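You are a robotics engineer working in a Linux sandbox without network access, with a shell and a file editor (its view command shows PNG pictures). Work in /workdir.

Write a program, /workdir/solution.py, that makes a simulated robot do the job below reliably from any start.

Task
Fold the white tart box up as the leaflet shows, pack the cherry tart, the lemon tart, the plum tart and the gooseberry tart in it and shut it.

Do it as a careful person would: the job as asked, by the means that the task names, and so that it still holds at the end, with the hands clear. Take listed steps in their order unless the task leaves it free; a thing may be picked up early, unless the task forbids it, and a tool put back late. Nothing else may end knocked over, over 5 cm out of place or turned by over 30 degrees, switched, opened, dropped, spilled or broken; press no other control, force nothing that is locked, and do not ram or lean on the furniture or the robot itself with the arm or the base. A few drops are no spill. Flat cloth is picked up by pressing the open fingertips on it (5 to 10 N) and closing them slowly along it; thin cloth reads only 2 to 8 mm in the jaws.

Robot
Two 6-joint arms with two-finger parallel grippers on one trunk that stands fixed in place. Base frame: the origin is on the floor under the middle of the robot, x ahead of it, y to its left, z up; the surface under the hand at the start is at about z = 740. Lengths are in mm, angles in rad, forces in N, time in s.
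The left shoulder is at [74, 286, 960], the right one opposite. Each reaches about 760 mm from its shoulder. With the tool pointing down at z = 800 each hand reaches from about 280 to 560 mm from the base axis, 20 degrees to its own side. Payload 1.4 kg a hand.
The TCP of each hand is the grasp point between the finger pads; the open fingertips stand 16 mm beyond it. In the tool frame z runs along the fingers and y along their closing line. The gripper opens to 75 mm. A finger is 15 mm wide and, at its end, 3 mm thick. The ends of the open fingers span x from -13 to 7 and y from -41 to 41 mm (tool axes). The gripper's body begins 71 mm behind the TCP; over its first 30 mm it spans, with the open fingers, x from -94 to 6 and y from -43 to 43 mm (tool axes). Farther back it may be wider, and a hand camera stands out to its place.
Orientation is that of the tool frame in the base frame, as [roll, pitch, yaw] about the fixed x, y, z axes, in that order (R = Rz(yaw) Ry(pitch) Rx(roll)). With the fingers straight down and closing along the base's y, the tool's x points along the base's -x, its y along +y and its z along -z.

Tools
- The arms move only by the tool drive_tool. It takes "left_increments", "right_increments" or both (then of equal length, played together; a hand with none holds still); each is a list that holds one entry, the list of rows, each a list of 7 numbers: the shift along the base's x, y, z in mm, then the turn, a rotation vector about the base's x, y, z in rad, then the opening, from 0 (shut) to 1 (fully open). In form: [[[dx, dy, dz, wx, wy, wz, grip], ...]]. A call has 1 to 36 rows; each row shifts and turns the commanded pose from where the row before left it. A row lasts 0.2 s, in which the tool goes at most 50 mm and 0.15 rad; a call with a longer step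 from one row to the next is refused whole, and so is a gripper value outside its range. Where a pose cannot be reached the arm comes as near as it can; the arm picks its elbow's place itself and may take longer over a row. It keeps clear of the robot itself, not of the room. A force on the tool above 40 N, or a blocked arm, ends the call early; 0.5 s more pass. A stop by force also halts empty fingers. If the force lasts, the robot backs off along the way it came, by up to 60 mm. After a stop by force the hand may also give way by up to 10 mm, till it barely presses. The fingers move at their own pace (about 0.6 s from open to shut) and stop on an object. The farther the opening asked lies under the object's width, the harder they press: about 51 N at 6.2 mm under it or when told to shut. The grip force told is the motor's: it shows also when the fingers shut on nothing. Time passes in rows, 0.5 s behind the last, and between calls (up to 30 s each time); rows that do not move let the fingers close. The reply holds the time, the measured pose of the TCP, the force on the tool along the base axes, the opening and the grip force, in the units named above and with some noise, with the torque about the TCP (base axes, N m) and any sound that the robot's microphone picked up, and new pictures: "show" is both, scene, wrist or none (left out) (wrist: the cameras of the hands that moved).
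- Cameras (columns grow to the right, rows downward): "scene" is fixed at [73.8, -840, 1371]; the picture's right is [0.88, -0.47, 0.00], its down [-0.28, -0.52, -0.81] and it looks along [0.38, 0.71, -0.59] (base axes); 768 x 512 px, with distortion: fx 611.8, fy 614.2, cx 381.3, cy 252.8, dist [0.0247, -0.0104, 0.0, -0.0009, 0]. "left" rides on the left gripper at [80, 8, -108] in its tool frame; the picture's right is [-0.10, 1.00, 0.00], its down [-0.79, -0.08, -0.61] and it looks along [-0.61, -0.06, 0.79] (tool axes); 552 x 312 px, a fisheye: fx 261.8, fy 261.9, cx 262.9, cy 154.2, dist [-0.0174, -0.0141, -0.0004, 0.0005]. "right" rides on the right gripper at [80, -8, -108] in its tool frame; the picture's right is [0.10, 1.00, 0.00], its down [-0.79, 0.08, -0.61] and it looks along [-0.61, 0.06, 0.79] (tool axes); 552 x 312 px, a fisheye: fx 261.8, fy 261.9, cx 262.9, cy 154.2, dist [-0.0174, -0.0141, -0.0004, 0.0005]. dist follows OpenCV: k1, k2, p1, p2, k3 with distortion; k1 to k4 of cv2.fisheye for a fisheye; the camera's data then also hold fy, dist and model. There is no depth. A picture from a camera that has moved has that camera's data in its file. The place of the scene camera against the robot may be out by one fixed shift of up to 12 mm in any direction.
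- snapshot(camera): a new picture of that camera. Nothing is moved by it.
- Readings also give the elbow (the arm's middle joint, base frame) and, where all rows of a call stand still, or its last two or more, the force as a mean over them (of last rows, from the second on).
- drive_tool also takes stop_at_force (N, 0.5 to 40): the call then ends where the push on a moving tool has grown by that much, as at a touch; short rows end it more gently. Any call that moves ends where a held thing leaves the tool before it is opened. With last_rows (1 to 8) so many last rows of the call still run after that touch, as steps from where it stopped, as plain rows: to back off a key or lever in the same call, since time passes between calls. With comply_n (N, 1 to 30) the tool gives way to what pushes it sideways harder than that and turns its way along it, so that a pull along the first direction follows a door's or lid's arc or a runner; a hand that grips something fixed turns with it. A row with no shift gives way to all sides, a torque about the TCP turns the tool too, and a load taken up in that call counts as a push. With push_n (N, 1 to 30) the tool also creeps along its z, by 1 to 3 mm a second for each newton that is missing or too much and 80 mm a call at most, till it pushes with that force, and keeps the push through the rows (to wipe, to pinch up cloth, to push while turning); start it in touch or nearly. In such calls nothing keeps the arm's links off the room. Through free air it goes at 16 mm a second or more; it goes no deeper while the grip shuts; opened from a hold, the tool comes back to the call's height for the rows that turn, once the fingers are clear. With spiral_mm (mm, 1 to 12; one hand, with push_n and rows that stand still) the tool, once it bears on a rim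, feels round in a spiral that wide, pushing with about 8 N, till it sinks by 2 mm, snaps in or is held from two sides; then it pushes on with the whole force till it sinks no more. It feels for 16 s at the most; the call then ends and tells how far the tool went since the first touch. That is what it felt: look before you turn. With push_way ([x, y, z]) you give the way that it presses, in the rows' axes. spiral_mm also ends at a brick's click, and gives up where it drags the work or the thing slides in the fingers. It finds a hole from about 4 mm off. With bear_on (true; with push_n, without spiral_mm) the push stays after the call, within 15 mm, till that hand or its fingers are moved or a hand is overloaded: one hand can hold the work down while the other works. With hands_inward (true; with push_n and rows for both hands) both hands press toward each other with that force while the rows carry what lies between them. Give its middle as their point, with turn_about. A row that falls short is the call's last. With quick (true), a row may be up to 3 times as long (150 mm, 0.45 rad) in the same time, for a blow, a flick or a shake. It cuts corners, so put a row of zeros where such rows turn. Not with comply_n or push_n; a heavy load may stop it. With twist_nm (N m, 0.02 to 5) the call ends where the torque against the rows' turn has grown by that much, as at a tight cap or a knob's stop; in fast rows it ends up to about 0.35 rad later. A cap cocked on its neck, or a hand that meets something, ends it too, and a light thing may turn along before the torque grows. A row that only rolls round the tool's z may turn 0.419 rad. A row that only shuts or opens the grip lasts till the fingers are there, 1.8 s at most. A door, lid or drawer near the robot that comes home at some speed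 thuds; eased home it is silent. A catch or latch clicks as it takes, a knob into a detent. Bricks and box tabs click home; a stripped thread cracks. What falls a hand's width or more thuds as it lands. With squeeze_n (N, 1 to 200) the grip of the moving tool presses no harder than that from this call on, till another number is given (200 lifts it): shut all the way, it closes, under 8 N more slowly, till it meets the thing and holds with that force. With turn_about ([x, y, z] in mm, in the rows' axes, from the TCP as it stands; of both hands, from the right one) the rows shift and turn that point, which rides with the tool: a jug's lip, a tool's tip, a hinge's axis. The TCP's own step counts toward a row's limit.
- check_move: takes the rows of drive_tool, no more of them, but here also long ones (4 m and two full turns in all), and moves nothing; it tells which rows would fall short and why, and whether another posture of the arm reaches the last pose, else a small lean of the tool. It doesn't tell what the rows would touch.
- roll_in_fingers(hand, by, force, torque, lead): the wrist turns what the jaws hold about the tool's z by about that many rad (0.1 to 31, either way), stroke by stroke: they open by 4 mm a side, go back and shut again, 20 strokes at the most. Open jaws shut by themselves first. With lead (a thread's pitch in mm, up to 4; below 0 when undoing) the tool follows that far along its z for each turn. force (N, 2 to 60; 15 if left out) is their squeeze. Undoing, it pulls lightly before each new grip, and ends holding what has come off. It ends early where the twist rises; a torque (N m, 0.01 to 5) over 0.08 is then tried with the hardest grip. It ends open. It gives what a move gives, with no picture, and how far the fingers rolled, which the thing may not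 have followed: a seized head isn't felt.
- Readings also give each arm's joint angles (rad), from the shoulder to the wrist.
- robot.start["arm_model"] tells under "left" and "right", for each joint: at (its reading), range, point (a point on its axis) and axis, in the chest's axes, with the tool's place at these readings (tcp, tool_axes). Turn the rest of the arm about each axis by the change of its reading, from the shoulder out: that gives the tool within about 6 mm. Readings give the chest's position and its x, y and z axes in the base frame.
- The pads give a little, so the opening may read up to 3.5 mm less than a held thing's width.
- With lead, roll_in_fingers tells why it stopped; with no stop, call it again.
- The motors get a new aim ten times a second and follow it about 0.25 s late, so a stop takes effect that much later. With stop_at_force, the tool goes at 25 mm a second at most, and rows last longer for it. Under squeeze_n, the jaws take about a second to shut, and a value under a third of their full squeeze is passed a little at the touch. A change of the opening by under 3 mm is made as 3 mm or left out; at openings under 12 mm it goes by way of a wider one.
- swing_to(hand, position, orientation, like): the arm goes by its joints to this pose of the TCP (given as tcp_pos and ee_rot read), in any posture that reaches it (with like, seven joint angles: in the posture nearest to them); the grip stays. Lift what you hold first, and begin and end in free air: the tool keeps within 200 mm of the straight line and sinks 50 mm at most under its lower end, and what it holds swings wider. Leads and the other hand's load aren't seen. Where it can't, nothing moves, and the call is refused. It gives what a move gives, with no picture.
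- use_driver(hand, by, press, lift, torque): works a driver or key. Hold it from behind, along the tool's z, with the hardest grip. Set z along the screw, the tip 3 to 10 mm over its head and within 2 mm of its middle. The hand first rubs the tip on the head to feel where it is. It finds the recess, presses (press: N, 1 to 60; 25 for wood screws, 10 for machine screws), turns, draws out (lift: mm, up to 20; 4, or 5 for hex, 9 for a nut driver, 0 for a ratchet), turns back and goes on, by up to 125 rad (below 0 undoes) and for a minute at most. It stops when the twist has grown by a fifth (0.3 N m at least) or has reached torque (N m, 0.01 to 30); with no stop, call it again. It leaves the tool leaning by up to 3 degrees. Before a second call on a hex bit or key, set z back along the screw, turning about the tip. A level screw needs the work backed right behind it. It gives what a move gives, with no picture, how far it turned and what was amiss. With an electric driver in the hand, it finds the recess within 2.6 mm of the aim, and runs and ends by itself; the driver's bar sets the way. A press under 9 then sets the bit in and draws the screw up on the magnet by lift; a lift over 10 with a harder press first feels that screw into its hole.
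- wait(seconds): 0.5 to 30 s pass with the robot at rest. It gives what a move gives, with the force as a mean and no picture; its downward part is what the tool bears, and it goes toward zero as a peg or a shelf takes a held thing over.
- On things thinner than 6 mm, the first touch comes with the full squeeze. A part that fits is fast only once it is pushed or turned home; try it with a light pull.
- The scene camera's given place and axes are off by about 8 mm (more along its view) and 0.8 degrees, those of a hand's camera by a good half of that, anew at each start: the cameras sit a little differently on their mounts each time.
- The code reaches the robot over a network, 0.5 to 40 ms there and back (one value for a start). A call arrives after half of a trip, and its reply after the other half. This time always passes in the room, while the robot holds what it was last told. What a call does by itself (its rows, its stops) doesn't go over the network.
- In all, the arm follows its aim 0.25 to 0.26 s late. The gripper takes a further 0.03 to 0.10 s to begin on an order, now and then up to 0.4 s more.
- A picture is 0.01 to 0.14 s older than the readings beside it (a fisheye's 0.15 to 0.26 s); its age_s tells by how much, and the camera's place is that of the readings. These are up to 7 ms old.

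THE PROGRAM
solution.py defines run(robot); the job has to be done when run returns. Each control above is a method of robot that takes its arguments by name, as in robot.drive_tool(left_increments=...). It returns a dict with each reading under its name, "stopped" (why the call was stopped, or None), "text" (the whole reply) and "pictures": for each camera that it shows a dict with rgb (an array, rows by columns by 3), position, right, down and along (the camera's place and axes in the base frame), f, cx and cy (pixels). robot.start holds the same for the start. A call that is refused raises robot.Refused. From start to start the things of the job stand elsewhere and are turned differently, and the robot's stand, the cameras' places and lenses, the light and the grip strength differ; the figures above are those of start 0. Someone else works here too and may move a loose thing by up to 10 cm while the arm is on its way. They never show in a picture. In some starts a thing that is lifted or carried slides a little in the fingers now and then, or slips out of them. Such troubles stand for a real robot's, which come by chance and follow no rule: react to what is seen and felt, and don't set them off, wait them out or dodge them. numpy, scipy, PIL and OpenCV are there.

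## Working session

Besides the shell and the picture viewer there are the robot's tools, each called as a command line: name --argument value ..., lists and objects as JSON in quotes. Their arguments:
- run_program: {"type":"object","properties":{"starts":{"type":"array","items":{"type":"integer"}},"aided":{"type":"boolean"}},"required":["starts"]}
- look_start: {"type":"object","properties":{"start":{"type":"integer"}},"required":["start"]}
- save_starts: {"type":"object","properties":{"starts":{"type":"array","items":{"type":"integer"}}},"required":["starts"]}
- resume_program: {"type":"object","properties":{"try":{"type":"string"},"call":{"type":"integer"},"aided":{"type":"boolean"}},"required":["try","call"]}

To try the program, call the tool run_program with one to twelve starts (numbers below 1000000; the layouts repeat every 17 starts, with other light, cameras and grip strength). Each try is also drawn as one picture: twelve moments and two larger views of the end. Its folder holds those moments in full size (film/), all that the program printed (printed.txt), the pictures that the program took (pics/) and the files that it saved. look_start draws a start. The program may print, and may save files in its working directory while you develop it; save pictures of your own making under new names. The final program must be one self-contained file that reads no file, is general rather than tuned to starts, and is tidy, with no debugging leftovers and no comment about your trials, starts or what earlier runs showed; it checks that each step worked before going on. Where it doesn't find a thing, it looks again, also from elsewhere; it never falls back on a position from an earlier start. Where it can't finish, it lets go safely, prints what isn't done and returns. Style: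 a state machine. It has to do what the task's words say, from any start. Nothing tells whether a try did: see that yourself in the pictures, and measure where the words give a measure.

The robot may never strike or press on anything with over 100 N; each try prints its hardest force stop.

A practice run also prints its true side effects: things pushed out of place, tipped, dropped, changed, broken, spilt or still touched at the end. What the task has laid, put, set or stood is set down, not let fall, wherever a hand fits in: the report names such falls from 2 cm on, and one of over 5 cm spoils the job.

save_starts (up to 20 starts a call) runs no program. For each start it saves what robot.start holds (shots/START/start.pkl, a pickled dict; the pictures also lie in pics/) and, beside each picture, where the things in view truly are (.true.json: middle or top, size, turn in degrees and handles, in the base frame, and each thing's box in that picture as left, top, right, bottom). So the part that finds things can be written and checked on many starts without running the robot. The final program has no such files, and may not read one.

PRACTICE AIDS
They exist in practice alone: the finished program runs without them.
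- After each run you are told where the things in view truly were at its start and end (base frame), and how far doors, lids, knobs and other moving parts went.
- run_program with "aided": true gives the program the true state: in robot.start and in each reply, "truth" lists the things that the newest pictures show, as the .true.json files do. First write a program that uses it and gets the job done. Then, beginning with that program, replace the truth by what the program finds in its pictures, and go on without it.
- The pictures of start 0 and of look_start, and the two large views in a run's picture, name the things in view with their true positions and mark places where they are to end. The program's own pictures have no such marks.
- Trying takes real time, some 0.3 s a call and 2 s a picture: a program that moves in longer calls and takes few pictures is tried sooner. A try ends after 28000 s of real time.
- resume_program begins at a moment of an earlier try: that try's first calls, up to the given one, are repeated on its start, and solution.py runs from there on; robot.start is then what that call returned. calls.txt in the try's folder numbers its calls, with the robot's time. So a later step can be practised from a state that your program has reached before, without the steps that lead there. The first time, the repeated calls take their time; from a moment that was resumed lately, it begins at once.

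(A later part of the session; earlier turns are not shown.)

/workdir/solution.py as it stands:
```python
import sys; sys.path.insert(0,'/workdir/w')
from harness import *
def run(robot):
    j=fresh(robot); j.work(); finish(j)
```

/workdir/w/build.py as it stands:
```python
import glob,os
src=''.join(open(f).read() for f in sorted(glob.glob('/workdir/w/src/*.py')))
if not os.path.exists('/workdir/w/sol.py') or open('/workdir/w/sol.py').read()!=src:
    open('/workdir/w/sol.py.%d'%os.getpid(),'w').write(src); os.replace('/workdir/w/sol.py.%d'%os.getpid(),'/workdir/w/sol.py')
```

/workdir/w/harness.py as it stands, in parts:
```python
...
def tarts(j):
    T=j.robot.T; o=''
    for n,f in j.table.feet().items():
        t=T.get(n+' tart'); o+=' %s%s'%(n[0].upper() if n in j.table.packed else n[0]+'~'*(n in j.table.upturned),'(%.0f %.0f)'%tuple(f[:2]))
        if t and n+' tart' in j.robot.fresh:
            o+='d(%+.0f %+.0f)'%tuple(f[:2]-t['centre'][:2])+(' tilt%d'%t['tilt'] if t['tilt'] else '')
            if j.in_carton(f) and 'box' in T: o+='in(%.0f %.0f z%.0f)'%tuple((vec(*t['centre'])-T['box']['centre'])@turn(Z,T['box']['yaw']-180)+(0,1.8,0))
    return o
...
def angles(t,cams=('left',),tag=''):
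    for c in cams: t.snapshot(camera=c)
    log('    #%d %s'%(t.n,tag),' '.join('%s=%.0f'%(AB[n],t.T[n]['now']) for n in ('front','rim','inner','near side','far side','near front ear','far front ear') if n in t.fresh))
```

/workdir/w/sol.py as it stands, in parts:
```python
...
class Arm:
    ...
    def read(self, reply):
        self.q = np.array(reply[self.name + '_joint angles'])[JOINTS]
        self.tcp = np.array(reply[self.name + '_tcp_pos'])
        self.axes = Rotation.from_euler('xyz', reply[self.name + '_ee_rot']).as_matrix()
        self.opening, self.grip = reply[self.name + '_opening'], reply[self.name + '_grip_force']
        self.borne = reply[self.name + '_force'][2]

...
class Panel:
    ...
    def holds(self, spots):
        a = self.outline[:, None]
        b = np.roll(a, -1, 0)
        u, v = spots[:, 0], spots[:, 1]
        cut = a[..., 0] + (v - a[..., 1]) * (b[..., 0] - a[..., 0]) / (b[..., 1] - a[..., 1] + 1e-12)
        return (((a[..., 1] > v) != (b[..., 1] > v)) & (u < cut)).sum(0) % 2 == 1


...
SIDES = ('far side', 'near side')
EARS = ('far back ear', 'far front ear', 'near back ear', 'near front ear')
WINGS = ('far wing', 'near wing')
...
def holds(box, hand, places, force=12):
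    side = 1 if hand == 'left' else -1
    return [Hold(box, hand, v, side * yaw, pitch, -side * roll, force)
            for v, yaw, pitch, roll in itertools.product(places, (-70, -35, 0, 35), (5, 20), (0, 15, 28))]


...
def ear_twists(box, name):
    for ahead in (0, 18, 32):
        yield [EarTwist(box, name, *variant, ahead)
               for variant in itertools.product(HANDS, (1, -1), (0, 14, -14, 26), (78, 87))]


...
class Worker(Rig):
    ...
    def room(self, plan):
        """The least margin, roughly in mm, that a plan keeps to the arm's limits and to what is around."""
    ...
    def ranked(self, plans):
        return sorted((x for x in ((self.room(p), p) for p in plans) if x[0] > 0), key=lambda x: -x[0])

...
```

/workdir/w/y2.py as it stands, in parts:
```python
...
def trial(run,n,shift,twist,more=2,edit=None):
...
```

```bash
cd /workdir/w; sed -n 1,330p src/f_steps.py
```

```text
# ---------------------------------------------------------------- the steps

DRAG_SHARE = 0.6
TOUCH = 2.3
LOCKED = {'front': (90, 2), 'rim': (81, 2), 'inner': (99, 2), 'near side': (89, 2), 'far side': (89, 2),
          'near front ear': (90, 2), 'far front ear': (90, 2)}
SPRUNG = [{'front': (front, 6), 'rim': (rim, 3), 'inner': (inner, 6)}
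          for front in (18, 34, 52) for rim, inner in ((3, 33), (5, 58), (36, 72))]
TUCKED = {'back': (87, 2), 'lid': (85, 4), 'flap': (93, 3)}
OPEN_LIDS = [{'back': (back, 7), 'lid': (lid, 7), 'flap': (flap, 8)}
             for back in (28, 44, 60, 75) for lid in (14, 30, 46, 62) for flap in (50, 78)]


class Folder(Worker):
    """The steps of the job. Each makes one attempt, and tells whether the step is seen to be done."""

    def __init__(self, robot):
        super().__init__(robot)
        self.goal, self.stuck = None, False
        self.bite, self.bitten, self.topped_up = None, Counter(), Counter()
        self.presses = self.lid_presses = 0
        self.tucked = False
        self.grasp_pitch, self.shifts = 0, Counter()

    def find_things(self):
        box = self.box
        self.survey(200, 44)
        for hand, v in (('right', -150), ('left', 20)):
            self.park(other(hand))
            for yaw, height in ((25, 110), (-15, 60)):
                way = Way(box.at(-30, v, height), box.R @ ori(yaw * self.arms[hand].side, 10), OPEN)
                self.go({hand: self.above(hand, way, height)})
                box.see_carton(hand, self.view(hand))
        self.find_tarts(chart=True)
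        nearest = np.clip(self.table.edge + 92, 369, 416)
        self.goal = min((vec(nearest + x, y, TABLE) for x in range(0, 34, 11) for y in range(-25, 36, 15)), key=self.drawback)
        return True

    def needs_drag(self, goal):
        """The blank is still flat, and lies too far off for a side to be raised."""
        origin = self.box.origin
        return (not handles(self.box) and np.linalg.norm((goal - origin)[:2]) > 45
                and (origin[0] > 495 or self.cramped or self.bitten.total() > 8))

    def sweep(self, goal):
        """The carton's edges on its way to a place, where it stands square to the robot. A drag does not turn it."""
        box, unturned = self.box, DRAG_SHARE * self.needs_drag(goal)
        return np.array([box.moved(k * (goal - box.origin), -np.interp(k, (unturned, 1), (0, box.yaw))).marks()
                         for k in np.linspace(0, 1, 12)])

    def in_the_way(self, goal):
        sweep = self.sweep(goal)
        away = lambda foot: np.linalg.norm(sweep - foot, axis=2).min(1) - TART_RADIUS
        return [name for name, foot in self.table.tarts.items()
                if not self.in_carton(foot) and (away(foot)[-1] < 30 or away(foot)[2:].min() < 8)]

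    def drawback(self, goal):
        """What speaks against working at a place: the arms' reach, the leaflet and the tarts."""
        return (abs(goal[0] - 380) / 15 + max(0, goal[0] - 402) / 5 + abs(goal[1] - 5) / 30 + len(self.in_the_way(goal))
                + max(0, 50 - self.table.from_leaflet(self.sweep(goal)[-1]).min()) / 8)

    def misplaced(self):
        """The carton is far from its place, or off it and cramped, or so near the table's edge that a push would tip it.

        Where there has just been no way to move it, the work goes on as it lies.
        """
        box, inland = self.box, self.table.from_edge
        if box.ranges or self.lid_down() or self.stuck:
            return False
        if not handles(box):
            return self.needs_drag(self.goal)
        off = np.linalg.norm((self.goal - box.origin)[:2]) + 2.5 * abs(box.yaw)
        return (off > (8 if self.cramped else 42) or bool(self.cramped and self.in_the_way(self.goal))
                or box['back'] < 10 and inland(box.origin) < min(83, inland(self.goal) - 9))

    def grip_card(self, plan, ways, **pace):
        """Shuts the jaws on a panel. If there is none between them, the folds that it hangs on are in doubt."""
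        hand, box = plan.hand, self.box
        self.settle({hand: plan.near})
        self.follow({hand: ways}, squeeze_n=CARD_SQUEEZE, **pace)
        if plan.panel and not 1 < self.arms[hand].opening < 8:
            self.follow({hand: [plan.near] * 3 + [plan.hover]}, step=12)
            for fold in FOLDS:
                if fold.index in PANELS[plan.panel].chain and not (self.locked() and fold.name in LOCKED):
                    box.expect(fold.name, box[fold.name], 10, (max(box[fold.name] - 45, 0), 105))
            raise Upset

    def lead(self, plan, seconds):
        """Takes a panel in the jaws, leads it on, and holds it there till its crease has set."""
        self.grip_card(plan, plan.take)
        self.follow({plan.hand: plan.work}, step=10)
        self.robot.wait(seconds=seconds)
        self.release(plan)

    def move_carton(self):
        """Sets aside a tart that is in the way or, once none is, slides the carton to its place."""
        for name in self.in_the_way(self.goal)[:1]:
            return self.move_tart(name, self.asides)
        return self.carry_carton() if handles(self.box) else self.drag_blank()

    def drag_blank(self):
        box = self.box
        shift = DRAG_SHARE * (self.goal - box.origin) * (1, 1, 0)
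        plan = self.choose(drags(box, shift))
        hand = plan.hand
        self.park(other(hand))
        self.go({hand: plan.hover._replace(opening=OPEN)})
        self.look(hand)
        plan = Drag(box, shift, *plan.variant)
        self.grip_card(plan, plan.take, step=6)
        self.push_along(hand, plan.work, 11)
        box.origin = box.origin + shift - self.arms[hand].shortfall(plan.work[-1])[0] * (1, 1, 0)
        self.release(plan)
        box.loosen(shift=10, yaw=4)
        self.cramped = False
        self.look(hand)

    def carry_carton(self):
        box = self.box
        plan = self.choose(carries(box, self.goal))
        hand = plan.hand
        self.park(other(hand))
        self.go({hand: plan.hover})
        self.look(hand)
        plan = Carry(box, self.goal, *plan.variant)
        self.follow({hand: [plan.hover, blend(plan.near, plan.hover, 0.6)]})
        self.grip_card(plan, plan.take)
        self.follow({hand: plan.work}, step=10, twist=0.04)
        self.settle({hand: plan.work[-1]})
        self.release(plan, 15)
        box.origin, box.R = self.goal + (box.origin[2] - TABLE) * Z, turn(Z, -box.yaw) @ box.R
        box.loosen(shift=8, yaw=4, folds=1)
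        self.cramped = False
        self.look(hand)

    def crease(self, names, wanted):
        """Bites a panel over, unless it already stands up by itself.

        A bite that gains nothing gives way to another, and a panel that stays just short is let be in the end.
        """
        box, plan = self.box, self.bite
        plan = Bite(box, plan.name, *plan.variant) if plan and plan.name in names else None
        fresh = lambda plan: self.bitten[plan.attempt] < 3 or self.cramped
        if not plan or self.room(plan) < 12 or not fresh(plan):
            plan = self.choose(filter(fresh, group) for group in bites(box, [plan.name] if plan else names))
        self.bite, name, hand = plan, plan.name, plan.hand
        self.park(other(hand))
        self.go({hand: plan.hover})
        self.look(hand)
        start = reach_and_bend(box, name)[1]
        if start > wanted - 2 * self.topped_up[name, wanted]:
            return True
        plan = Bite(box, name, *plan.variant)
        if self.room(plan) < 0 or not fresh(plan) or self.misplaced():
            return False
        self.bitten[plan.attempt] += 1
        self.topped_up[name, wanted] += start > wanted - 8
        self.follow({hand: [plan.hover]})
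        self.settle({hand: plan.near})
        bent = self.follow({hand: plan.land}, step=8) and self.follow({hand: plan.work}, step=8, squeeze_n=plan.squeeze)
        if bent and (plan.reached > 120 or name == 'rim'):
            self.robot.wait(seconds=25)
        if not (bent and self.follow({hand: plan.leave}, step=10, squeeze_n=200)):
            self.back_off({hand: plan.leave[-1]})
        box.loosen(shift=5, yaw=2, folds=0.5)
        rest = max(start, rest_angle(plan.reached))
        if name == 'rim':
            box.expect('rim', 0.1 * rest, 3)
            box.expect('inner', 0.9 * rest, 8, (-3, 0.9 * rest + 18))
        else:
            box.expect(name, rest, 10, (max(start - 27, 0), rest + 18))
        return False

    def raise_side(self, name):
        return self.box[name] > 78 and not self.box.ranges or self.crease([name], 78)

    @contextlib.contextmanager
    def team_up(self, helpers, groups):
        """One hand presses the carton down, and the other comes to where its work begins."""
        box, (hold, plan) = self.box, self.choose_pair(helpers, groups)
        self.park(plan.hand)
        self.go({hold.hand: hold.hover})
        self.look(hold.hand)
        hold, stood = type(hold)(box, *hold.variant), {name: box[name] for name in hold.touched}
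        self.follow({hold.hand: [hold.hover, blend(hold.near, hold.hover, 0.55)]})
        self.grip_card(hold, hold.take, step=6, twist=0.05)
        for name in stood:
            box.expect(name, 90, 2)
        try:
            self.go({plan.hand: plan.hover})
            yield hold, plan
        finally:
            self.release(hold, 15)
            box.loosen(shift=3, yaw=1.5, folds=1)
            for name, angle in stood.items():
                box.expect(name, angle, 3)

    def fold_ear(self, name):
        box = self.box
        if box[name] > 80 and not box.ranges:
            return True
        places = {'left': (40, 112, 170), 'right': (-40, -120, -230)}
        with self.team_up(lambda hand: holds(box, hand, places[hand]), ear_twists(box, name)) as (_, plan):
            hand = plan.hand
            self.look(hand)
            plan = EarTwist(box, name, *plan.variant)
            self.follow({hand: [plan.hover, plan.near._replace(at=plan.near.at + 30 * Z)]})
            self.lead(plan, 20)
        box.expect(name, 85, 10, (0, 110))
        self.look(hand)
        self.topped_up[name] += 1
        return box[name] > 83 - 3 * self.topped_up[name]

    def lift(self, wall, places):
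        """Raises a wall by a panel that hangs on it."""
        box = self.box
        with self.team_up(lambda hand: holds(box, hand, places, 15), lifts(box, wall)) as (_, plan):
            hand = plan.hand
            self.look(hand)
            plan = Lift(box, wall, *plan.variant)
            self.follow({hand: [plan.hover, blend(plan.near, plan.hover, 0.55)]})
            self.lead(plan, 15)
        return plan

    def raise_front(self):
        box = self.box
        if box['front'] < 20:
            rest, inner = self.lift('front', (-30, -50)).rest, box['inner']
            box.guesses = [{'front': (front, 4), 'rim': (box['rim'], 2), 'inner': (bent, 6)} for front, bent in (
                (rest, min(inner, 0.4 * inner + 32)), (rest / 2, inner), (box['front'], inner))]
            self.view_front()
        return box['front'] >= 20

    def view_front(self):
        """Looks at the front wall from outside and above, where its three folds can be told apart."""
        box = self.box
        self.park('right')
        self.go({'left': self.above('left', Way(box.at(-50, 185, 0), box.R @ turn(X, -42) @ ori(0, -5), OPEN), 100)})
        self.look('left')

    def crease_back(self):
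        box = self.box
        if box['back'] < 10:
            plan = self.lift('back', (20, 35))
            wing = plan.panel
            box.expect('back', plan.rest, 8, (0, 48))
            box.expect(wing, box[wing], 8, (box[wing] - 24, box[wing] + 9))
            self.look(plan.hand)
        return box['back'] >= 10

    def lock_front(self):
        """The side that leans out more is held upright, which gives the front wall a firm stop."""
        box = self.box
        if self.locked():
            return True
        sides = [name for name in SIDES if box[name] < min(box[side] for side in SIDES) + 1.5]
        with self.team_up(lambda hand: braces(box, sides, hand), wall_rolls(box)) as (brace, plan):
            hand = plan.hand
            self.look(hand)
            plan = WallRoll(box, *plan.variant)
            if not (self.roll_wall(plan) and self.follow({brace.hand: [brace.ease]}) and self.press_tabs(plan)):
                self.open_up(hand)
                self.back_off({hand: plan.leave[-1]})
        if self.clicks > 1:
            box.guesses = [LOCKED]
            self.look(hand)
        else:
            box.guesses = [LOCKED] + SPRUNG
            self.view_front()
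        return self.locked()

    def locked(self):
        """The front wall stands by itself, and its tabs have clicked or will go no deeper."""
        return self.box['front'] > 80 and (self.clicks > 1 or self.presses > 2)

    def roll_wall(self, plan):
        """Rolls the inner wall down and pinches it, again and again until the hand has sunk right over the wall."""
        hand = plan.hand
        if plan.stand:
            self.clicks = self.presses = 0
        self.follow({hand: [plan.hover._replace(opening=45)] * 2})
        self.settle({hand: plan.near})
        going = self.push_along(hand, plan.stand, 12, squeeze_n=CARD_SQUEEZE)
        for first in (0, 1, 1, 1):
            going = going and self.push_along(hand, plan.roll[first:], 18) and self.insist({hand: plan.pinch}, step=8)
            if self.arms[hand].shortfall(plan.pinch[0])[0][2] > -9:
                break
        return going

    def press_tabs(self, plan):
        """Presses on the rim while the jaws ease their hold on the walls, until both tabs have clicked."""
        hand = plan.hand
        self.presses += 1
        going = self.insist({hand: plan.tilt}, step=8, twist=0.06)
        for way in plan.press:
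            if going and self.clicks < 2:
                going = self.insist({hand: [way] * 5})
        return going and self.insist({hand: plan.tilt[:1]}) and self.insist({hand: plan.leave}, step=12, squeeze_n=200)

    def raise_lid(self):
        box = self.box
        if box['back'] > 34:
            return True
        leaning = lambda hand: [hold for hold in holds(box, hand, (45,), 15) if abs(hold.variant[4]) > 20]
        with self.team_up(leaning, lid_pushes(box, False)) as (_, plan):
            plan = LidPush(box, False, *plan.variant)
            self.follow({plan.hand: [plan.hover, plan.near] + plan.work + [plan.home]}, step=12)
            self.robot.wait(seconds=25)
            self.release(plan, 15)
        box.guesses = [{'back': (back, 7), 'lid': (15, 8)} for back in (44, 54, 32, 18)]
        self.park(plan.hand)
        self.view_inside()
        return box['back'] > 34

    def view_inside(self):
        self.park('right')
        self.go({'left': self.above('left', Way(self.box.at(10, 30, 0), self.box.R @ ori(-60, 0), OPEN), 135)})
        self.count_packed('left', self.look('left'))

    def asides(self, name, arm, pitch):
        """Ways to set a tart down on bare table, off the carton's path and apart from the other tarts."""
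        foot, spots = self.table.tarts[name], self.table.free_spots(50)[::7]
        others = [at for key, at in self.table.tarts.items() if key != name] + [arm.root]
        spots = spots[(cdist(spots, self.sweep(self.goal)[:, ::4].reshape(-1, 3)).min(1) > TART_RADIUS + 55)
                      & (cdist(spots, others).min(1) > 105)]
        reach, easy = np.linalg.norm((spots - arm.root)[:, :2], axis=1), np.interp(pitch, (-28, 0, 60), (270, 400, 490))
        cost = np.linalg.norm(spots - foot, axis=1) + 2 * np.maximum(np.abs(reach - easy) - 50, 0)
        return [plan for spot in spots[np.argsort(cost)[:30:6]] for plan in grasps(spot, name, arm, pitch, OPEN, (0,))]
```

```bash
cd /workdir/w; sed -n 330,640p src/f_steps.py
```

```text
        return [plan for spot in spots[np.argsort(cost)[:30:6]] for plan in grasps(spot, name, arm, pitch, OPEN, (0,))]

    def slots(self, name, arm, pitch):
        """Ways to set a tart down in a slot that no other tart is in."""
        others = [foot for key, foot in self.table.feet().items() if key != name] + [arm.root]
        feet = [foot for foot in map(self.box.at, SLOTS) if cdist([foot], others).min() > 2 * TART_RADIUS + 1]
        return [plan for foot in feet for plan in boxed_grasps(self.box, foot, name, arm, pitch)]

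    def tart_moves(self, name, places):
        """Pairs of a grasp and a way to set the tart down, with the hand as upright as its reach allows.

        A very slanted hand only brings a tart to a better place, and counts for less the oftener that was done.
        """
        foot = self.table.tarts[name]
        across = lambda arm: (self.box.origin - foot)[1] * arm.side
        arms = sorted((arm for arm in self.arms.values() if across(arm) < 120), key=across)
        for arm, pitch in itertools.product(arms, (5, 18, -12, 30, 40, 50, 58, -28)):
            takes = self.ranked(boxed_grasps(self.box, foot, name, arm, pitch) if self.in_carton(foot)
                                else grasps(foot, name, arm, pitch, OPEN))
            upright = -20 < pitch < 45
            puts = self.ranked((places if upright else self.asides)(name, arm, pitch)) if takes else []
            most = 40 if upright else max(1, 11 - 5 * self.shifts[name])
            yield [(min(takes[0][0], room, most), (takes[0][1], put)) for room, put in puts[:1]]

    def move_tart(self, name, places):
        take, put = self.accept(self.tart_moves(name, places), 14)
        if self.pick_up(take):
            self.set_down(put)

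    def pick_up(self, take):
        """Lifts a tart, unless it turns out to stand elsewhere or higher than it was thought to.

        Fingertips that touch the table would stick and then shut with a jerk, so such a grasp is given up.
        """
        name, hand, arm, tarts = take.tart, take.hand, self.arms[take.hand], self.table.tarts
        self.park(other(hand))
        self.go({hand: take.hover})
        if self.spot_tart(hand, name) > 25:
            return None
        take = type(take)(tarts[name], *take.variant)
        self.settle({hand: take.near})
        if take.variant[3] < 35 and self.spot_tart(hand, name) > 12:
            return None
        take = type(take)(tarts[name], *take.variant)
        self.follow({hand: [take.near]})
        self.settle({hand: take.down})
        if arm.borne < TOUCH:
            self.clasp(arm)
        if arm.borne >= TOUCH:
            tarts[name] = take.foot + np.clip(2.5 - arm.shortfall(take.down)[0][2], 2.5, 7) * Z
            self.follow({hand: [arm.here()._replace(opening=take.down.opening)] * 4 + [take.near]})
            return None
        arm.holding, self.grasp_pitch = name, take.variant[3]
        del tarts[name]
        self.check_grip(arm)
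        self.follow({hand: [blend(take.down, take.near, 0.7)]}, step=12, squeeze_n=TART_HOLD)
        return take

    def clasp(self, arm):
        """Shuts the jaws gently, till they rest on a tart."""
        for rows in (12, 4, 4, 4, 4):
            before = arm.opening
            self.follow({arm.name: [arm.here()._replace(opening=0)] * rows}, squeeze_n=TART_SQUEEZE)
            if before - arm.opening < 0.5:
                break

    def let_down(self, hand, way):
        """Eases the held tart onto what is under it, and opens the jaws."""
        arm = self.arms[hand]
        self.check_grip(arm)
        self.settle({hand: way._replace(at=way.at + 6 * Z)})
        self.follow({hand: [way] * 3}, step=3)
        if np.linalg.norm(arm.shortfall(way)[0]) > 12:
            raise Upset
        arm.holding = None
        self.follow({hand: [way] * 4})

    def check_grip(self, arm):
        """Upsets the step if the jaws, asked several times, feel no tart between them."""
        for _ in range(5):
            if 36 < arm.opening < 56 and arm.grip > 0.7:
                return
            self.follow({arm.name: [arm.here()] * 5})
        self.dropped[arm.holding], arm.holding = arm.tcp * (1, 1, 0) + TABLE * Z, None
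        self.follow({arm.name: [arm.here()._replace(opening=OPEN)] * 4})
        raise Upset

    def set_down(self, put):
        box, name, hand, arm = self.box, put.tart, put.hand, self.arms[put.hand]
        boxed, spot = self.in_carton(put.foot), (put.foot - box.origin) @ box.R
        self.park(other(hand))
        self.check_grip(arm)
        goals = [put.near, put.hover] if boxed else [put.near]
        self.carry(hand, goals)
        self.check_grip(arm)
        self.go({hand: goals[-1]})
        view = self.look(hand) if boxed else self.view(hand)
        put = Grasp(box.at(spot) if boxed else put.foot, *put.variant, self.grip_point(hand, view))
        self.follow({hand: [put.hover if boxed else put.near]})
        self.settle({hand: put.near})
        self.let_down(hand, put.down)
        self.follow({hand: [put.near, put.hover]}, step=15)
        self.table.tarts[name] = put.foot
        if boxed:
            self.view_inside()
        else:
            self.shifts[name] += 1
            self.spot_tart(hand, name)

    def grip_point(self, hand, view):
        """Where the middle of the held tart's top is in the tool's frame."""
        arm = self.arms[hand]
        tcp, R = arm.forward(arm.true_joints())[:2]
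        foot, score = self.table.match(hand, view, arm.holding, tcp + R @ GRIP - TART_HEIGHT * Z, 24)
        slid = (foot + TART_HEIGHT * Z - tcp) @ R - GRIP
        return GRIP + unit(slid) * max(0, np.linalg.norm(slid) - 4) * (score > 0.5)

    def flip_places(self, name, arm, pitch):
        """Ways to set a tart down where the hand has room to lean both ways."""
        spots = self.table.free_spots(50)[::19]
        spots = spots[np.argsort(np.linalg.norm(spots - vec(370, 440 * arm.side, TABLE), axis=1))[:8]]
        return [plan for spot in spots for plan in grasps(spot, name, arm, pitch, OPEN, (0,))]

    def turn_over(self, name):
        """Sets a tart that lies face down on its base again, after taking it to where there is room for that."""
        free = self.table.free_spots(38)
        options = self.ranked(plan for plan in flips(self.table.tarts[name], name)
                              if cdist([plan.landing], free).min() < 2 * CELL)
        if not options or options[0][0] < 10 - 5 * self.topped_up[name]:
            self.topped_up[name] += 1
            return self.move_tart(name, self.flip_places)
        plan = self.pick_up(options[0][1])
        if plan:
            self.follow({plan.hand: plan.tip}, twist=0.08)
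            self.let_down(plan.hand, plan.on_edge)
            self.follow({plan.hand: [plan.on_edge] * 5 + [plan.leave]}, step=15)

    def pack(self):
        """Sees to the next tart on the list; one that stands askew in the carton comes first, one face down last."""
        tarts, upturned = self.table.tarts, self.table.upturned
        name = max((name for name in FILLINGS if name in tarts), default=None,
                   key=lambda name: (name not in upturned, self.in_carton(tarts[name])))
        if name in upturned:
            self.turn_over(name)
        elif name:
            self.move_tart(name, self.slots)
        return len(self.table.packed) == len(FILLINGS)

    def lid_down(self):
        return self.box['back'] + self.box['lid'] > 160

    def shut(self):
        """Sees from behind how the lid stands; tucks it in if it is open, and else presses it home."""
        box = self.box
        box.guesses = [{}] + [TUCKED] * self.tucked + OPEN_LIDS
        self.park('left')
        self.go({'right': self.lookout('right', *box.at(20, -250, 0)[:2], -10, 0)})
        self.look('right')
        self.park('right')
        return self.press_lid() if self.lid_down() else self.tuck_lid()

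    def tuck_lid(self):
        box = self.box
        stop, push = self.choose_pair(lambda hand: stops(box, hand), lid_pushes(box, True))
        tuck = self.choose(tucks(box))
        self.go({stop.hand: stop.hover})
        self.look(stop.hand)
        stop, push, tuck = Stop(box, *stop.variant), LidPush(box, True, *push.variant), Tuck(box, *tuck.variant)
        self.follow({stop.hand: [stop.hover, stop.near]})
        self.settle({stop.hand: stop.press})
        self.go({push.hand: push.hover})
        going = (self.follow({push.hand: [push.near] + push.work[:4]}, step=12)
                 and self.push_along(push.hand, push.work[4:] + [push.home], 7))
        self.release(stop, 20)
        if going:
            self.swing({tuck.hand: tuck.hover._replace(at=tuck.hover.at + 50 * box.R @ Y)})
            self.follow({tuck.hand: [tuck.hover]})
            self.settle({tuck.hand: tuck.near})
            backing = lambda way: push.home._replace(force=box.R @ Y * max(0, -way.force @ box.R @ Y - 1))
            all(self.follow({tuck.hand: [way], push.hand: [backing(way)]}, step=6) for way in tuck.work)
        self.release(push, 15)
        if going:
            self.release(tuck)
        self.follow({h: [self.above(h, arm.here(), 230)] for h, arm in self.arms.items()})
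        box.loosen(shift=6, yaw=2, folds=1)
        self.tucked, self.lid_presses = True, 0

    def press_lid(self):
        """Presses the lid till it is seen to lie level; a tart that shows means that it is not down after all."""
        box = self.box
        self.go({'left': self.above('left', Way(box.at(-65, 65, 0), box.R @ ori(0, 0), OPEN), 150)})
        box.guesses = [{'back': (88, 1.5), 'lid': (lid, 3), 'flap': (180 - lid, 3)} for lid in (84, 89, 94)]
        view = self.look('left')
        if any(self.table.match('left', view, name, box.at(0, 0, CARD), 75)[1] > 0.4 for name in FILLINGS):
            self.tucked = False
            box.expect('lid', 15, 20)
            return False
        if self.lid_presses and box['back'] + box['lid'] > 179 - 2 * self.lid_presses and box.fit > SURE_FIT:
            return True
        plan = self.choose(lid_presses(box))
        self.follow({plan.hand: [plan.hover, plan.near]})
        self.push_along(plan.hand, plan.work, 12)
        self.robot.wait(seconds=25)
        self.release(plan)
        box.loosen(shift=2, yaw=1)
        self.lid_presses += 1


# ---------------------------------------------------------------- the state machine

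# The main line of states: what each is to do, the step with its arguments, and how often it may be tried.
STATES = [('find the things', Folder.find_things, (), 2),
          ('raise a side', Folder.crease, (SIDES, 50), 30),
          *[('raise the ' + name, Folder.raise_side, (name,), 30) for name in SIDES],
          *[('fold in the ' + name, Folder.fold_ear, (name,), 6) for name in EARS],
          ('crease the inner wall', Folder.crease, (['rim'], 58), 30),
          ('raise the front wall', Folder.raise_front, (), 6),
          ('lock the front wall', Folder.lock_front, (), 6),
          *[('fold the ' + name, Folder.crease, ([name], 86), 30) for name in WINGS],
          ('fold the flap', Folder.crease, (['flap'], 45), 30),
          ('crease the back wall', Folder.crease_back, (), 6),
          ('raise the lid', Folder.raise_lid, (), 5),
          ('pack the tarts', Folder.pack, (), 36),
          ('shut the lid', Folder.shut, (), 14)]
DETOURS = {'find the carton again': 30, 'put the tart down': 8, 'find the tarts': 9, 'bring the carton within reach': 20}


class Job(Folder):
    """Goes through STATES in their order, by way of a detour whenever the carton or a tart is out of place."""

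    def __init__(self, robot):
        super().__init__(robot)
        self.stage = 0
        self.tries = Counter()

    def next_state(self):
        carrying = [arm for arm in self.arms.values() if arm.holding]
        if self.stage and not self.carton_seen:
            return 'find the carton again', Job.survey, (140, 28)
        if carrying:
            return 'put the tart down', Job.put_down, (carrying[0],)
        if self.stage and len(self.table.feet()) < len(FILLINGS):
            return 'find the tarts', Job.seek_tarts, ()
        if self.stage and self.misplaced():
            return 'bring the carton within reach', Job.move_carton, ()
        return STATES[self.stage][:3]

    def seek_tarts(self):
        """Looks in the carton and then on the table. A tart that has fallen into the carton is to be set down anew."""
        table, known = self.table, set(self.table.feet())
        if self.box['back'] > 34:
            self.view_inside()
        for name in set(table.packed) - known:
            table.tarts[name] = self.box.at(table.packed.pop(name))
        if len(table.feet()) < len(FILLINGS):
            self.find_tarts()

    def put_down(self, arm, anywhere=False):
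        """Sets down a tart that is still in the hand: in the carton if that can be done, or else on the table."""
        pitch = self.grasp_pitch
        self.table.tarts[arm.holding] = arm.tcp * (1, 1, 0) + TABLE * Z
        anywhere |= self.box['back'] < 34 or arm.holding in self.table.upturned or self.tries['put the tart down'] > 3
        groups = [self.slots, self.asides][anywhere:]
        put = self.choose(places(arm.holding, arm, pitch) for places in groups)
        del self.table.tarts[arm.holding]
        self.set_down(put)

    def advance(self):
        name, step, arguments = self.next_state()
        self.tries[name] += 1
        if self.tries[name] > DETOURS.get(name, STATES[self.stage][3]):
            raise Trouble('could not ' + name)
        try:
            if step(self, *arguments) and name not in DETOURS:
                self.stage, self.cramped = self.stage + 1, False
            self.stuck = False
        except Upset as upset:
            self.stuck = step is Job.move_carton and isinstance(upset, Cramped)
            self.withdraw()
        if self.carton_seen and step is not Job.survey:
            self.false_alarms = 0

    def work(self):
        try:
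            while self.stage < len(STATES):
                self.advance()
            print('The box is folded, packed and shut.')
        except (Trouble, self.robot.Refused) as trouble:
            print('Stopped: %s. Not done: %s.' % (trouble, ', '.join(state[0] for state in STATES[self.stage:])))
        self.withdraw()
        for hand, arm in self.arms.items():
            with contextlib.suppress(Upset):
                if arm.holding:
                    self.put_down(arm, anywhere=True)
            self.park(hand)


def run(robot):
    Job(robot).work()
```

```bash
cd /workdir/w; grep -n "def holds" -A32 src/d_plan.py; grep -n "class EarTwist" -A50 src/d_plan.py; grep -n "class Hold" -B1 -A30 src/d_plan.py
```

```text
135:def holds(box, hand, places, force=12):
136-    side = 1 if hand == 'left' else -1
137-    return [Hold(box, hand, v, side * yaw, pitch, -side * roll, force)
138-            for v, yaw, pitch, roll in itertools.product(places, (-70, -35, 0, 35), (5, 20), (0, 15, 28))]
139-
140-
141-class Drag(Hold):
142-    """Shut fingers press lightly on the flat blank and slide it along."""
143-    touched = tuple(PANELS)
144-
145-    def __init__(self, box, shift, *variant):
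146-        super().__init__(box, *variant)
147-        down = self.take[-1]
148-        pull = 0.4 * np.linalg.norm(down.force) * unit(shift)
149-        self.work = [down._replace(at=down.at + k * shift, force=down.force + pull) for k in np.linspace(0, 1, 7)[1:]]
150-        self.leave = [way._replace(at=way.at + shift) for way in self.leave]
151-
152-    def ways(self):
153-        return super().ways() + self.work[1::2] + self.leave[-1:]
154-
155-
156-def drags(box, shift):
157-    for v in (-50, 0, 50, -150):
158-        yield [Drag(box, shift, hand, v, yaw, pitch, 0, 7)
159-               for hand, yaw, pitch in itertools.product(HANDS, (-35, 0, 35), (5, 20, 35))]
160-
161-
162-class Carry:
163-    """The jaws take a side wall by its upper edge and slide the whole carton to another place."""
164-
165-    def __init__(self, box, goal, name, hand, along, flip, pitch):
166-        self.hand, self.variant = hand, (name, hand, along, flip, pitch)
167-        side = PANELS[name]
219:class EarTwist:
220-    """The jaws take an ear by its upper edge and turn it about its crease."""
221-
222-    def __init__(self, box, name, hand, flip, lean, upright, ahead):
223-        self.name, self.hand, self.variant = name, hand, (hand, flip, lean, upright, ahead)
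224-        ear = PANELS[name]
225-        side = FOLDS[ear.parent - 1]
226-        self.touched, self.panel = (name, side.name), name
227-        down = -cos(lean) * side.out - sin(lean) * ear.out
228-        axes = np.array([np.cross(flip * Z, down), flip * Z, down]).T
229-
230-        def way(angle, opening, lift=0.0, lead=0.0, stand=upright):
231-            at = box.placed(name, 132 * side.out + ear.hinge * Y + 33 * ear.out, {name: angle, side.name: stand})[0]
232-            R = box.placed(name, ear.hinge, {name: angle + lead, side.name: stand})[1] @ axes
233-            return Way(at + lift * Z, R, opening, point=vec(-4, 0, 0))
234-
235-        first, stand = np.clip(box[name], 0, 90), box[side.name]
236-        self.hover, self.near = (way(first, OPEN, 60, ahead, stand), way(first, 36, 0, ahead, stand))
237-        self.take = [way(first + ahead / 2, 0, 0, ahead / 2, stand)] * 6
238-        self.work = [way(angle, 0) for angle in np.linspace(first + ahead + 8, 152, 14)]
239-        self.leave = [way(angle, 0) for angle in (135, 120, 105, 90)]
240-        self.leave += [way(88, 30)] * LETTING_GO + [way(88, 30, 40), way(88, OPEN, 60)]
241-
242-    def ways(self):
243-        return [self.hover, self.near] + self.work[::-3] + self.leave[-1:]
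244-
245-
246-def ear_twists(box, name):
247-    for ahead in (0, 18, 32):
248-        yield [EarTwist(box, name, *variant, ahead)
249-               for variant in itertools.product(HANDS, (1, -1), (0, 14, -14, 26), (78, 87))]
250-
251-
252-class Lift:
253-    """The jaws take a panel that stands up, and by it raise the wall that it hangs on."""
254-
255-    def __init__(self, box, wall, name, hand, along, pitch, pivot, high):
256-        self.hand, self.variant = hand, (name, hand, along, pitch, pivot, high)
257-        self.touched, self.panel = [p.name for p in FOLDS if INDEX[wall] in p.chain], name
258-        panel, first, bent = PANELS[name], box[wall], box[name]
259-        least, weight = (42, 4.5) if wall == 'front' else (85, 1.8)
260-
261-        def way(raised, bent, opening, out=0.0, pull=0.0):
262-            spot = along * np.abs(panel.axis) + panel.hinge * np.abs(panel.out) + (panel.length - 20 + out) * panel.out
263-            at, R = box.placed(name, spot, {wall: raised, name: bent})
264-            normal = box.placed(wall, spot, {wall: raised})[1][:, 2]
265-            R = R @ turn(panel.axis, -90) @ ori(90 * abs(panel.out[0]), pitch + pivot * raised / high)
266-            return Way(at, R, opening, pull * normal, np.zeros(3))
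267-
268-        self.rest, last = rest_angle(high), min(bent, 1.45 * least + 5)
269-        self.hover, self.near = way(first, bent, OPEN, 65), way(first, bent, 34)
119-
120:class Hold:
121-    """Shut fingers press the carton down."""
122-    touched, panel = (), None
123-
124-    def __init__(self, box, hand, v, yaw, pitch, roll, force=12):
125-        self.hand, self.variant = hand, (hand, v, yaw, pitch, roll, force)
126-        R = box.R @ turn(X, roll) @ ori(yaw, pitch)
127-        way = lambda lift, press=0: Way(box.at(0, v, CARD + lift), R, 0, -press * Z, vec(7 if pitch > 0 else -3, 0, 16))
128-        self.hover, self.near = way(75), way(10)
129-        self.take, self.leave = [way(0, 4), way(0, force)], [way(0), self.near, self.hover]
130-
131-    def ways(self):
132-        return [self.hover, self.take[-1]]
133-
134-
135-def holds(box, hand, places, force=12):
136-    side = 1 if hand == 'left' else -1
137-    return [Hold(box, hand, v, side * yaw, pitch, -side * roll, force)
138-            for v, yaw, pitch, roll in itertools.product(places, (-70, -35, 0, 35), (5, 20), (0, 15, 28))]
139-
140-
141-class Drag(Hold):
142-    """Shut fingers press lightly on the flat blank and slide it along."""
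143-    touched = tuple(PANELS)
144-
145-    def __init__(self, box, shift, *variant):
146-        super().__init__(box, *variant)
147-        down = self.take[-1]
148-        pull = 0.4 * np.linalg.norm(down.force) * unit(shift)
149-        self.work = [down._replace(at=down.at + k * shift, force=down.force + pull) for k in np.linspace(0, 1, 7)[1:]]
150-        self.leave = [way._replace(at=way.at + shift) for way in self.leave]
```

```bash
cd /workdir/w; kill 8431; export OMP_NUM_THREADS=1 OPENBLAS_NUM_THREADS=1; cat dry2.py | head -70; cat > y6.py <<'E'
from y2 import *
cases=[('128_start242',229,(10,-70),-3,{'far side':49,'near side':67}),('129_start266',174,(16,-9),10,{'far side':59,'near side':56}),('129_start265',193,(0,0),8,{'far side':57,'near side':68})]
for run,n,sh,tw,ang in cases:
    J=[]
    def edit(j):
        J.append(j)
        for k,v in ang.items(): j.box.angles[INDEX[k]]=v
    print(run,trial(run,n,sh,tw,3,edit))
    j=J[0]; b=j.box
    print('origin',b.origin.round(),'yaw',round(b.yaw,1),'goal',j.goal,{f.name:round(b[f.name]) for f in FOLDS},{k:v.round() for k,v in j.table.tarts.items()},'edge',j.table.edge)
    for g in ear_twists(b,'far back ear'):
        print([ (round(j.room(p),1),p.variant) for p in sorted(g,key=lambda p:-j.room(p))[:3]])
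    places = {'left': (40, 112, 170), 'right': (-40, -120, -230)}
    for h in HANDS: print(h,[(round(r),p.variant) for r,p in j.ranked(holds(b,h,places[h]))[:3]])
E
python y6.py 2>&1 | cut -c1-500
```

```text
import sys; sys.path.insert(0,'/workdir/w')
from harness import *
import json
os.chdir('/tmp')
class Fake:
    Refused=Exception
    def __init__(s,n):
        s.start=pickle.load(open(f'/workdir/shots/{n}/start.pkl','rb')); s.start['truth']=json.load(open(f'/workdir/shots/{n}/pics/000_scene.true.json'))['things']; s.start.update(stopped=None,text='')
        s.arms={h:Arm(h,s.start) for h in HANDS}; s.r=dict(s.start); s.worst={}; s.rows=0; s.calls=0
    def adopt(s,job):
        for h in HANDS: s.arms[h].command=job.arms[h].command
    def snapshot(s,camera): return {k:s.start[k] for k in ('pictures','truth')}
    def check_move(s,**k): return dict(s.r,text='fine')
    def wait(s,**k): return s.r
    def drive_tool(s,**k):
        s.calls+=1; s.r=dict(s.r); n=max(len(v[0]) for kk,v in k.items() if kk.endswith('increments')); s.rows+=n; assert n<=36
        for i in range(n):
            for h,a in s.arms.items():
                if h+'_increments' in k:
                    r=np.array(k[h+'_increments'][0][i]); assert np.linalg.norm(r[:3])<=50 and np.linalg.norm(r[3:6])<=0.15,r
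                    a.command=a.command[0]+r[:3],rot(r[3:6])@a.command[1]; a.opening=max(2.3,75*r[6])
                a.q,spare=a.inverse(*a.command); m=min((a.q-a.limits[:,0]).min(),(a.limits[:,1]-a.q).min())
                if spare<0 or m<0: s.flag('reach '+h,min(spare,m*200))
            H=[a.hull(a.q,a.opening) for a in s.arms.values()]; g=(np.linalg.norm(H[0][:,None]-H[1],axis=2)-HULL_RADIUS-HULL_RADIUS[:,None]).min()
            if g<8: s.flag('gap',g)
        for h,a in s.arms.items():
            q=np.zeros(7); q[JOINTS]=a.q; s.r.update({h+'_joint angles':q,h+'_tcp_pos':a.command[0],h+'_ee_rot':Rotation.from_matrix(a.command[1]).as_euler('xyz'),h+'_opening':a.opening})
        if s.worst: print('  !call',s.calls,{k:round(v) for k,v in s.worst.items()},[a.command[0].round().tolist() for a in s.arms.values()]); s.worst={}
        return s.r
    def flag(s,k,v): s.worst[k]=min(s.worst.get(k,99),v)
def things(j):
    T={}
    for c in ('scene','left','right'):
        for t in json.load(open(f'/workdir/shots/{j.robot.robot.k}/pics/000_{c}.true.json'))['things']: T[t['name']]=t
    b=T['white tart box']; j.box.R=turn(Z,b['yaw']-180); j.box.origin=vec(*b['centre'][:2],740)-j.box.R[:,1]*1.8; j.carton_seen=True
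    j.table.tarts={n:vec(*T[n+' tart']['centre'][:2],740) for n in FILLINGS}; c=j.table.cells
    j.table.edge=float(os.environ.get('EDGE',{10:305,11:326}.get(j.robot.robot.k,176))); j.table.bare[:]=(c[...,0]>min(b['centre'][0]-150,220))&(np.abs(c[...,1])<600)
    j.table.white[:]=(c[...,0]>b['centre'][0]+200)&(np.abs(c[...,1]-b['centre'][1]+70)<200); j.table.bare&=~j.table.white
    under=(cdist(c.reshape(-1,3),j.box.marks()).min(1)<30).reshape(c.shape[:2]); j.table.bare&=~under
def look(j,hand,view=None):
    for n,(a,d) in (j.box.guesses or [{}])[0].items(): j.box.expect(n,a,d)
    for n in j.box.ranges:
        if j.box[n]>60 and n!='inner' and 'ear' not in n: j.box.expect(n,86 if 'wing' in n else 77 if 'side' in n else 58,1)
    if j.stage==len(STATES)-1 and j.tries['shut the lid']>1: j.box.expect('lid',92,1); j.box.expect('back',88,1); j.box.expect('flap',90,1)
    j.box.fit,j.box.ranges,j.box.guesses=1,{},[]
def count(j,h,v):
    for n,f in list(j.table.tarts.items()):
        if j.in_carton(f): j.table.packed[n]=(j.table.tarts.pop(n)-j.box.origin)@j.box.R
_ft=Worker.find_tarts
def ft(j,chart=False):
    for x,y,yaw,pitch in TABLE_LOOKOUTS: j.go({h:j.lookout(h,x,y*a.side,yaw,pitch) for h,a in j.arms.items()})
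Worker.survey=lambda j,*a:things(j); Worker.look=look; Worker.find_tarts=ft; Worker.spot_tart=lambda *a:0; Worker.count_packed=count; Rig.view=lambda *a:None
Tracker.see_carton=lambda *a:True; Folder.grip_point=lambda *a:GRIP; Folder.check_grip=lambda *a:None; Arm.correct=lambda s:0
Table.match=lambda *a:(a[4],0)
_f=Fake.__init__
def init(s,n): _f(s,n); s.k=n
Fake.__init__=init; Fake.Refused=KeyboardInterrupt
if __name__=='__main__':
    for n in sys.argv[1:] or [14]:
        f=Fake(int(n)); t=time.time(); j=fresh(f); j.work()
        print(n,'dry done',f.calls,'calls',f.rows,'rows %.0f s'%(time.time()-t))
128_start242 ('STOP could not fold in the far back ear', 'bringrea*1 raisesid*3 foldear*7', 6, [])
origin [380.   5. 740.] yaw -0.0 goal [380.5   5.  740. ] {'front': 0, 'rim': 0, 'inner': 0, 'back': 1, 'lid': -1, 'flap': 0, 'near side': 79, 'near front ear': 1, 'near back ear': 0, 'near wing': 0, 'far side': 49, 'far front ear': 0, 'far back ear': 0, 'far wing': 0} {'cherry': array([400., 470., 740.]), 'lemon': array([715., 368., 740.]), 'plum': array([ 480., -404.,  740.]), 'gooseberry': array([ 378., -456.,  740.])} edge 277.5
[(np.float64(-137.7), ('right', -1, 26, 78, 0)), (np.float64(-137.7), ('right', -1, 26, 87, 0)), (np.float64(-165.8), ('right', -1, 14, 78, 0))]
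[(np.float64(-86.3), ('right', -1, 26, 78, 18)), (np.float64(-86.3), ('right', -1, 26, 87, 18)), (np.float64(-129.2), ('right', 1, 26, 78, 18))]
[(np.float64(-53.9), ('right', -1, 26, 78, 32)), (np.float64(-53.9), ('right', -1, 26, 87, 32)), (np.float64(-103.8), ('right', 1, 26, 78, 32))]
left [(40, ('left', 112, -70, 5, 0, 12)), (40, ('left', 112, -70, 5, -15, 12)), (40, ('left', 112, -35, 5, 0, 12))]
right [(40, ('right', -120, 70, 5, 0, 12)), (40, ('right', -120, 70, 5, 15, 12)), (40, ('right', -120, 35, 5, 0, 12))]
129_start266 ('STOP could not fold in the far back ear', 'bringrea*1 raisesid*3 foldear*7', 6, [])
origin [414.   5. 740.] yaw -0.0 goal [414.5   5.  740. ] {'front': 0, 'rim': 0, 'inner': 0, 'back': 1, 'lid': -1, 'flap': 1, 'near side': 79, 'near front ear': 1, 'near back ear': 0, 'near wing': 1, 'far side': 59, 'far front ear': 0, 'far back ear': -1, 'far wing': 0} {'cherry': array([398., 450., 740.]), 'gooseberry': array([ 398., -405.,  740.]), 'plum': array([ 545., -398.,  740.]), 'lemon': array([630., 310., 740.])} edge 322.5
[(np.float64(-124.4), ('right', -1, 26, 78, 0)), (np.float64(-124.4), ('right', -1, 26, 87, 0)), (np.float64(-151.4), ('right', -1, 14, 78, 0))]
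[(np.float64(-67.9), ('right', -1, 26, 78, 18)), (np.float64(-67.9), ('right', -1, 26, 87, 18)), (np.float64(-110.7), ('right', 1, 26, 78, 18))]
[(np.float64(-76.8), ('right', -1, 26, 78, 32)), (np.float64(-76.8), ('right', -1, 26, 87, 32)), (np.float64(-84.4), ('right', 1, 26, 78, 32))]
left [(40, ('left', 170, -70, 5, -15, 12)), (40, ('left', 170, -35, 5, 0, 12)), (40, ('left', 170, 0, 5, 0, 12))]
right [(40, ('right', -230, 70, 5, 0, 12)), (40, ('right', -230, 70, 5, 15, 12)), (40, ('right', -230, 70, 20, 0, 12))]
129_start265 ('STOP could not fold in the far back ear', 'raisesid*2 foldear*1 bringrea*1 foldear*6', 6, [])
origin [396. -10. 740.] yaw 0.0 goal [396.5 -10.  740. ] {'front': 0, 'rim': -1, 'inner': 1, 'back': 0, 'lid': 0, 'flap': 0, 'near side': 76, 'near front ear': 0, 'near back ear': 0, 'near wing': 0, 'far side': 57, 'far front ear': 0, 'far back ear': 0, 'far wing': 0} {'cherry': array([385., 255., 740.]), 'lemon': array([548., 350., 740.]), 'plum': array([ 412., -442.,  740.]), 'gooseberry': array([ 722., -425.,  740.])} edge 304.5
[(np.float64(-108.1), ('right', -1, 26, 78, 0)), (np.float64(-108.1), ('right', -1, 26, 87, 0)), (np.float64(-133.4), ('right', -1, 14, 78, 0))]
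[(np.float64(-23.4), ('right', -1, 26, 78, 18)), (np.float64(-23.4), ('right', -1, 26, 87, 18)), (np.float64(-94.1), ('right', 1, 26, 78, 18))]
[(np.float64(-67.6), ('right', 1, 26, 78, 32)), (np.float64(-67.6), ('right', 1, 26, 87, 32)), (np.float64(-70.2), ('right', -1, 26, 78, 32))]
left [(40, ('left', 170, -70, 5, 0, 12)), (40, ('left', 170, -70, 5, -15, 12)), (40, ('left', 170, -70, 20, 0, 12))]
right [(40, ('right', -120, 70, 5, 15, 12)), (40, ('right', -120, 35, 5, 0, 12)), (40, ('right', -120, 0, 5, 0, 12))]bash: kill: (8431) - No such process
```

```bash
cd /workdir/w; cp -r src src_old15; python build.py; cp sol.py ../solution.py; cd ..; python -c "import ast,sys;ast.parse(open('solution.py').read());print('ok')"; wc solution.py; grep -nE "truth|open\(|pickle|import |print\(" solution.py; sed -n 1,40p solution.py
```

```text
ok
  2401  15052 118355 solution.py
5:import contextlib
6:import copy
7:import functools
8:import itertools
9:from collections import Counter, namedtuple
11:import cv2
12:import numpy as np
13:from scipy.spatial.distance import cdist
14:from scipy.spatial.transform import Rotation
2389:            print('The box is folded, packed and shut.')
2391:            print('Stopped: %s. Not done: %s.' % (trouble, ', '.join(state[0] for state in STATES[self.stage:])))
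"""Folds the white tart box, packs the four tarts in it and shuts it.

Lengths are in mm, forces in N, joint angles in rad; tool and fold angles are in degrees.
"""
import contextlib
import copy
import functools
import itertools
from collections import Counter, namedtuple

import cv2
import numpy as np
from scipy.spatial.distance import cdist
from scipy.spatial.transform import Rotation

X, Y, Z = np.eye(3)
TABLE = 740.0
HANDS = ('left', 'right')


class Trouble(Exception):
    """The job cannot go on."""


class Upset(Exception):
    """Things are not as the step in hand took them to be."""


class Cramped(Upset):
    """No way of doing the step in hand has room enough."""


# ---------------------------------------------------------------- geometry

def vec(*v):
    return np.array(v, float)


def unit(v):
    return v / (np.linalg.norm(v, axis=-1, keepdims=True) + 1e-12)
```

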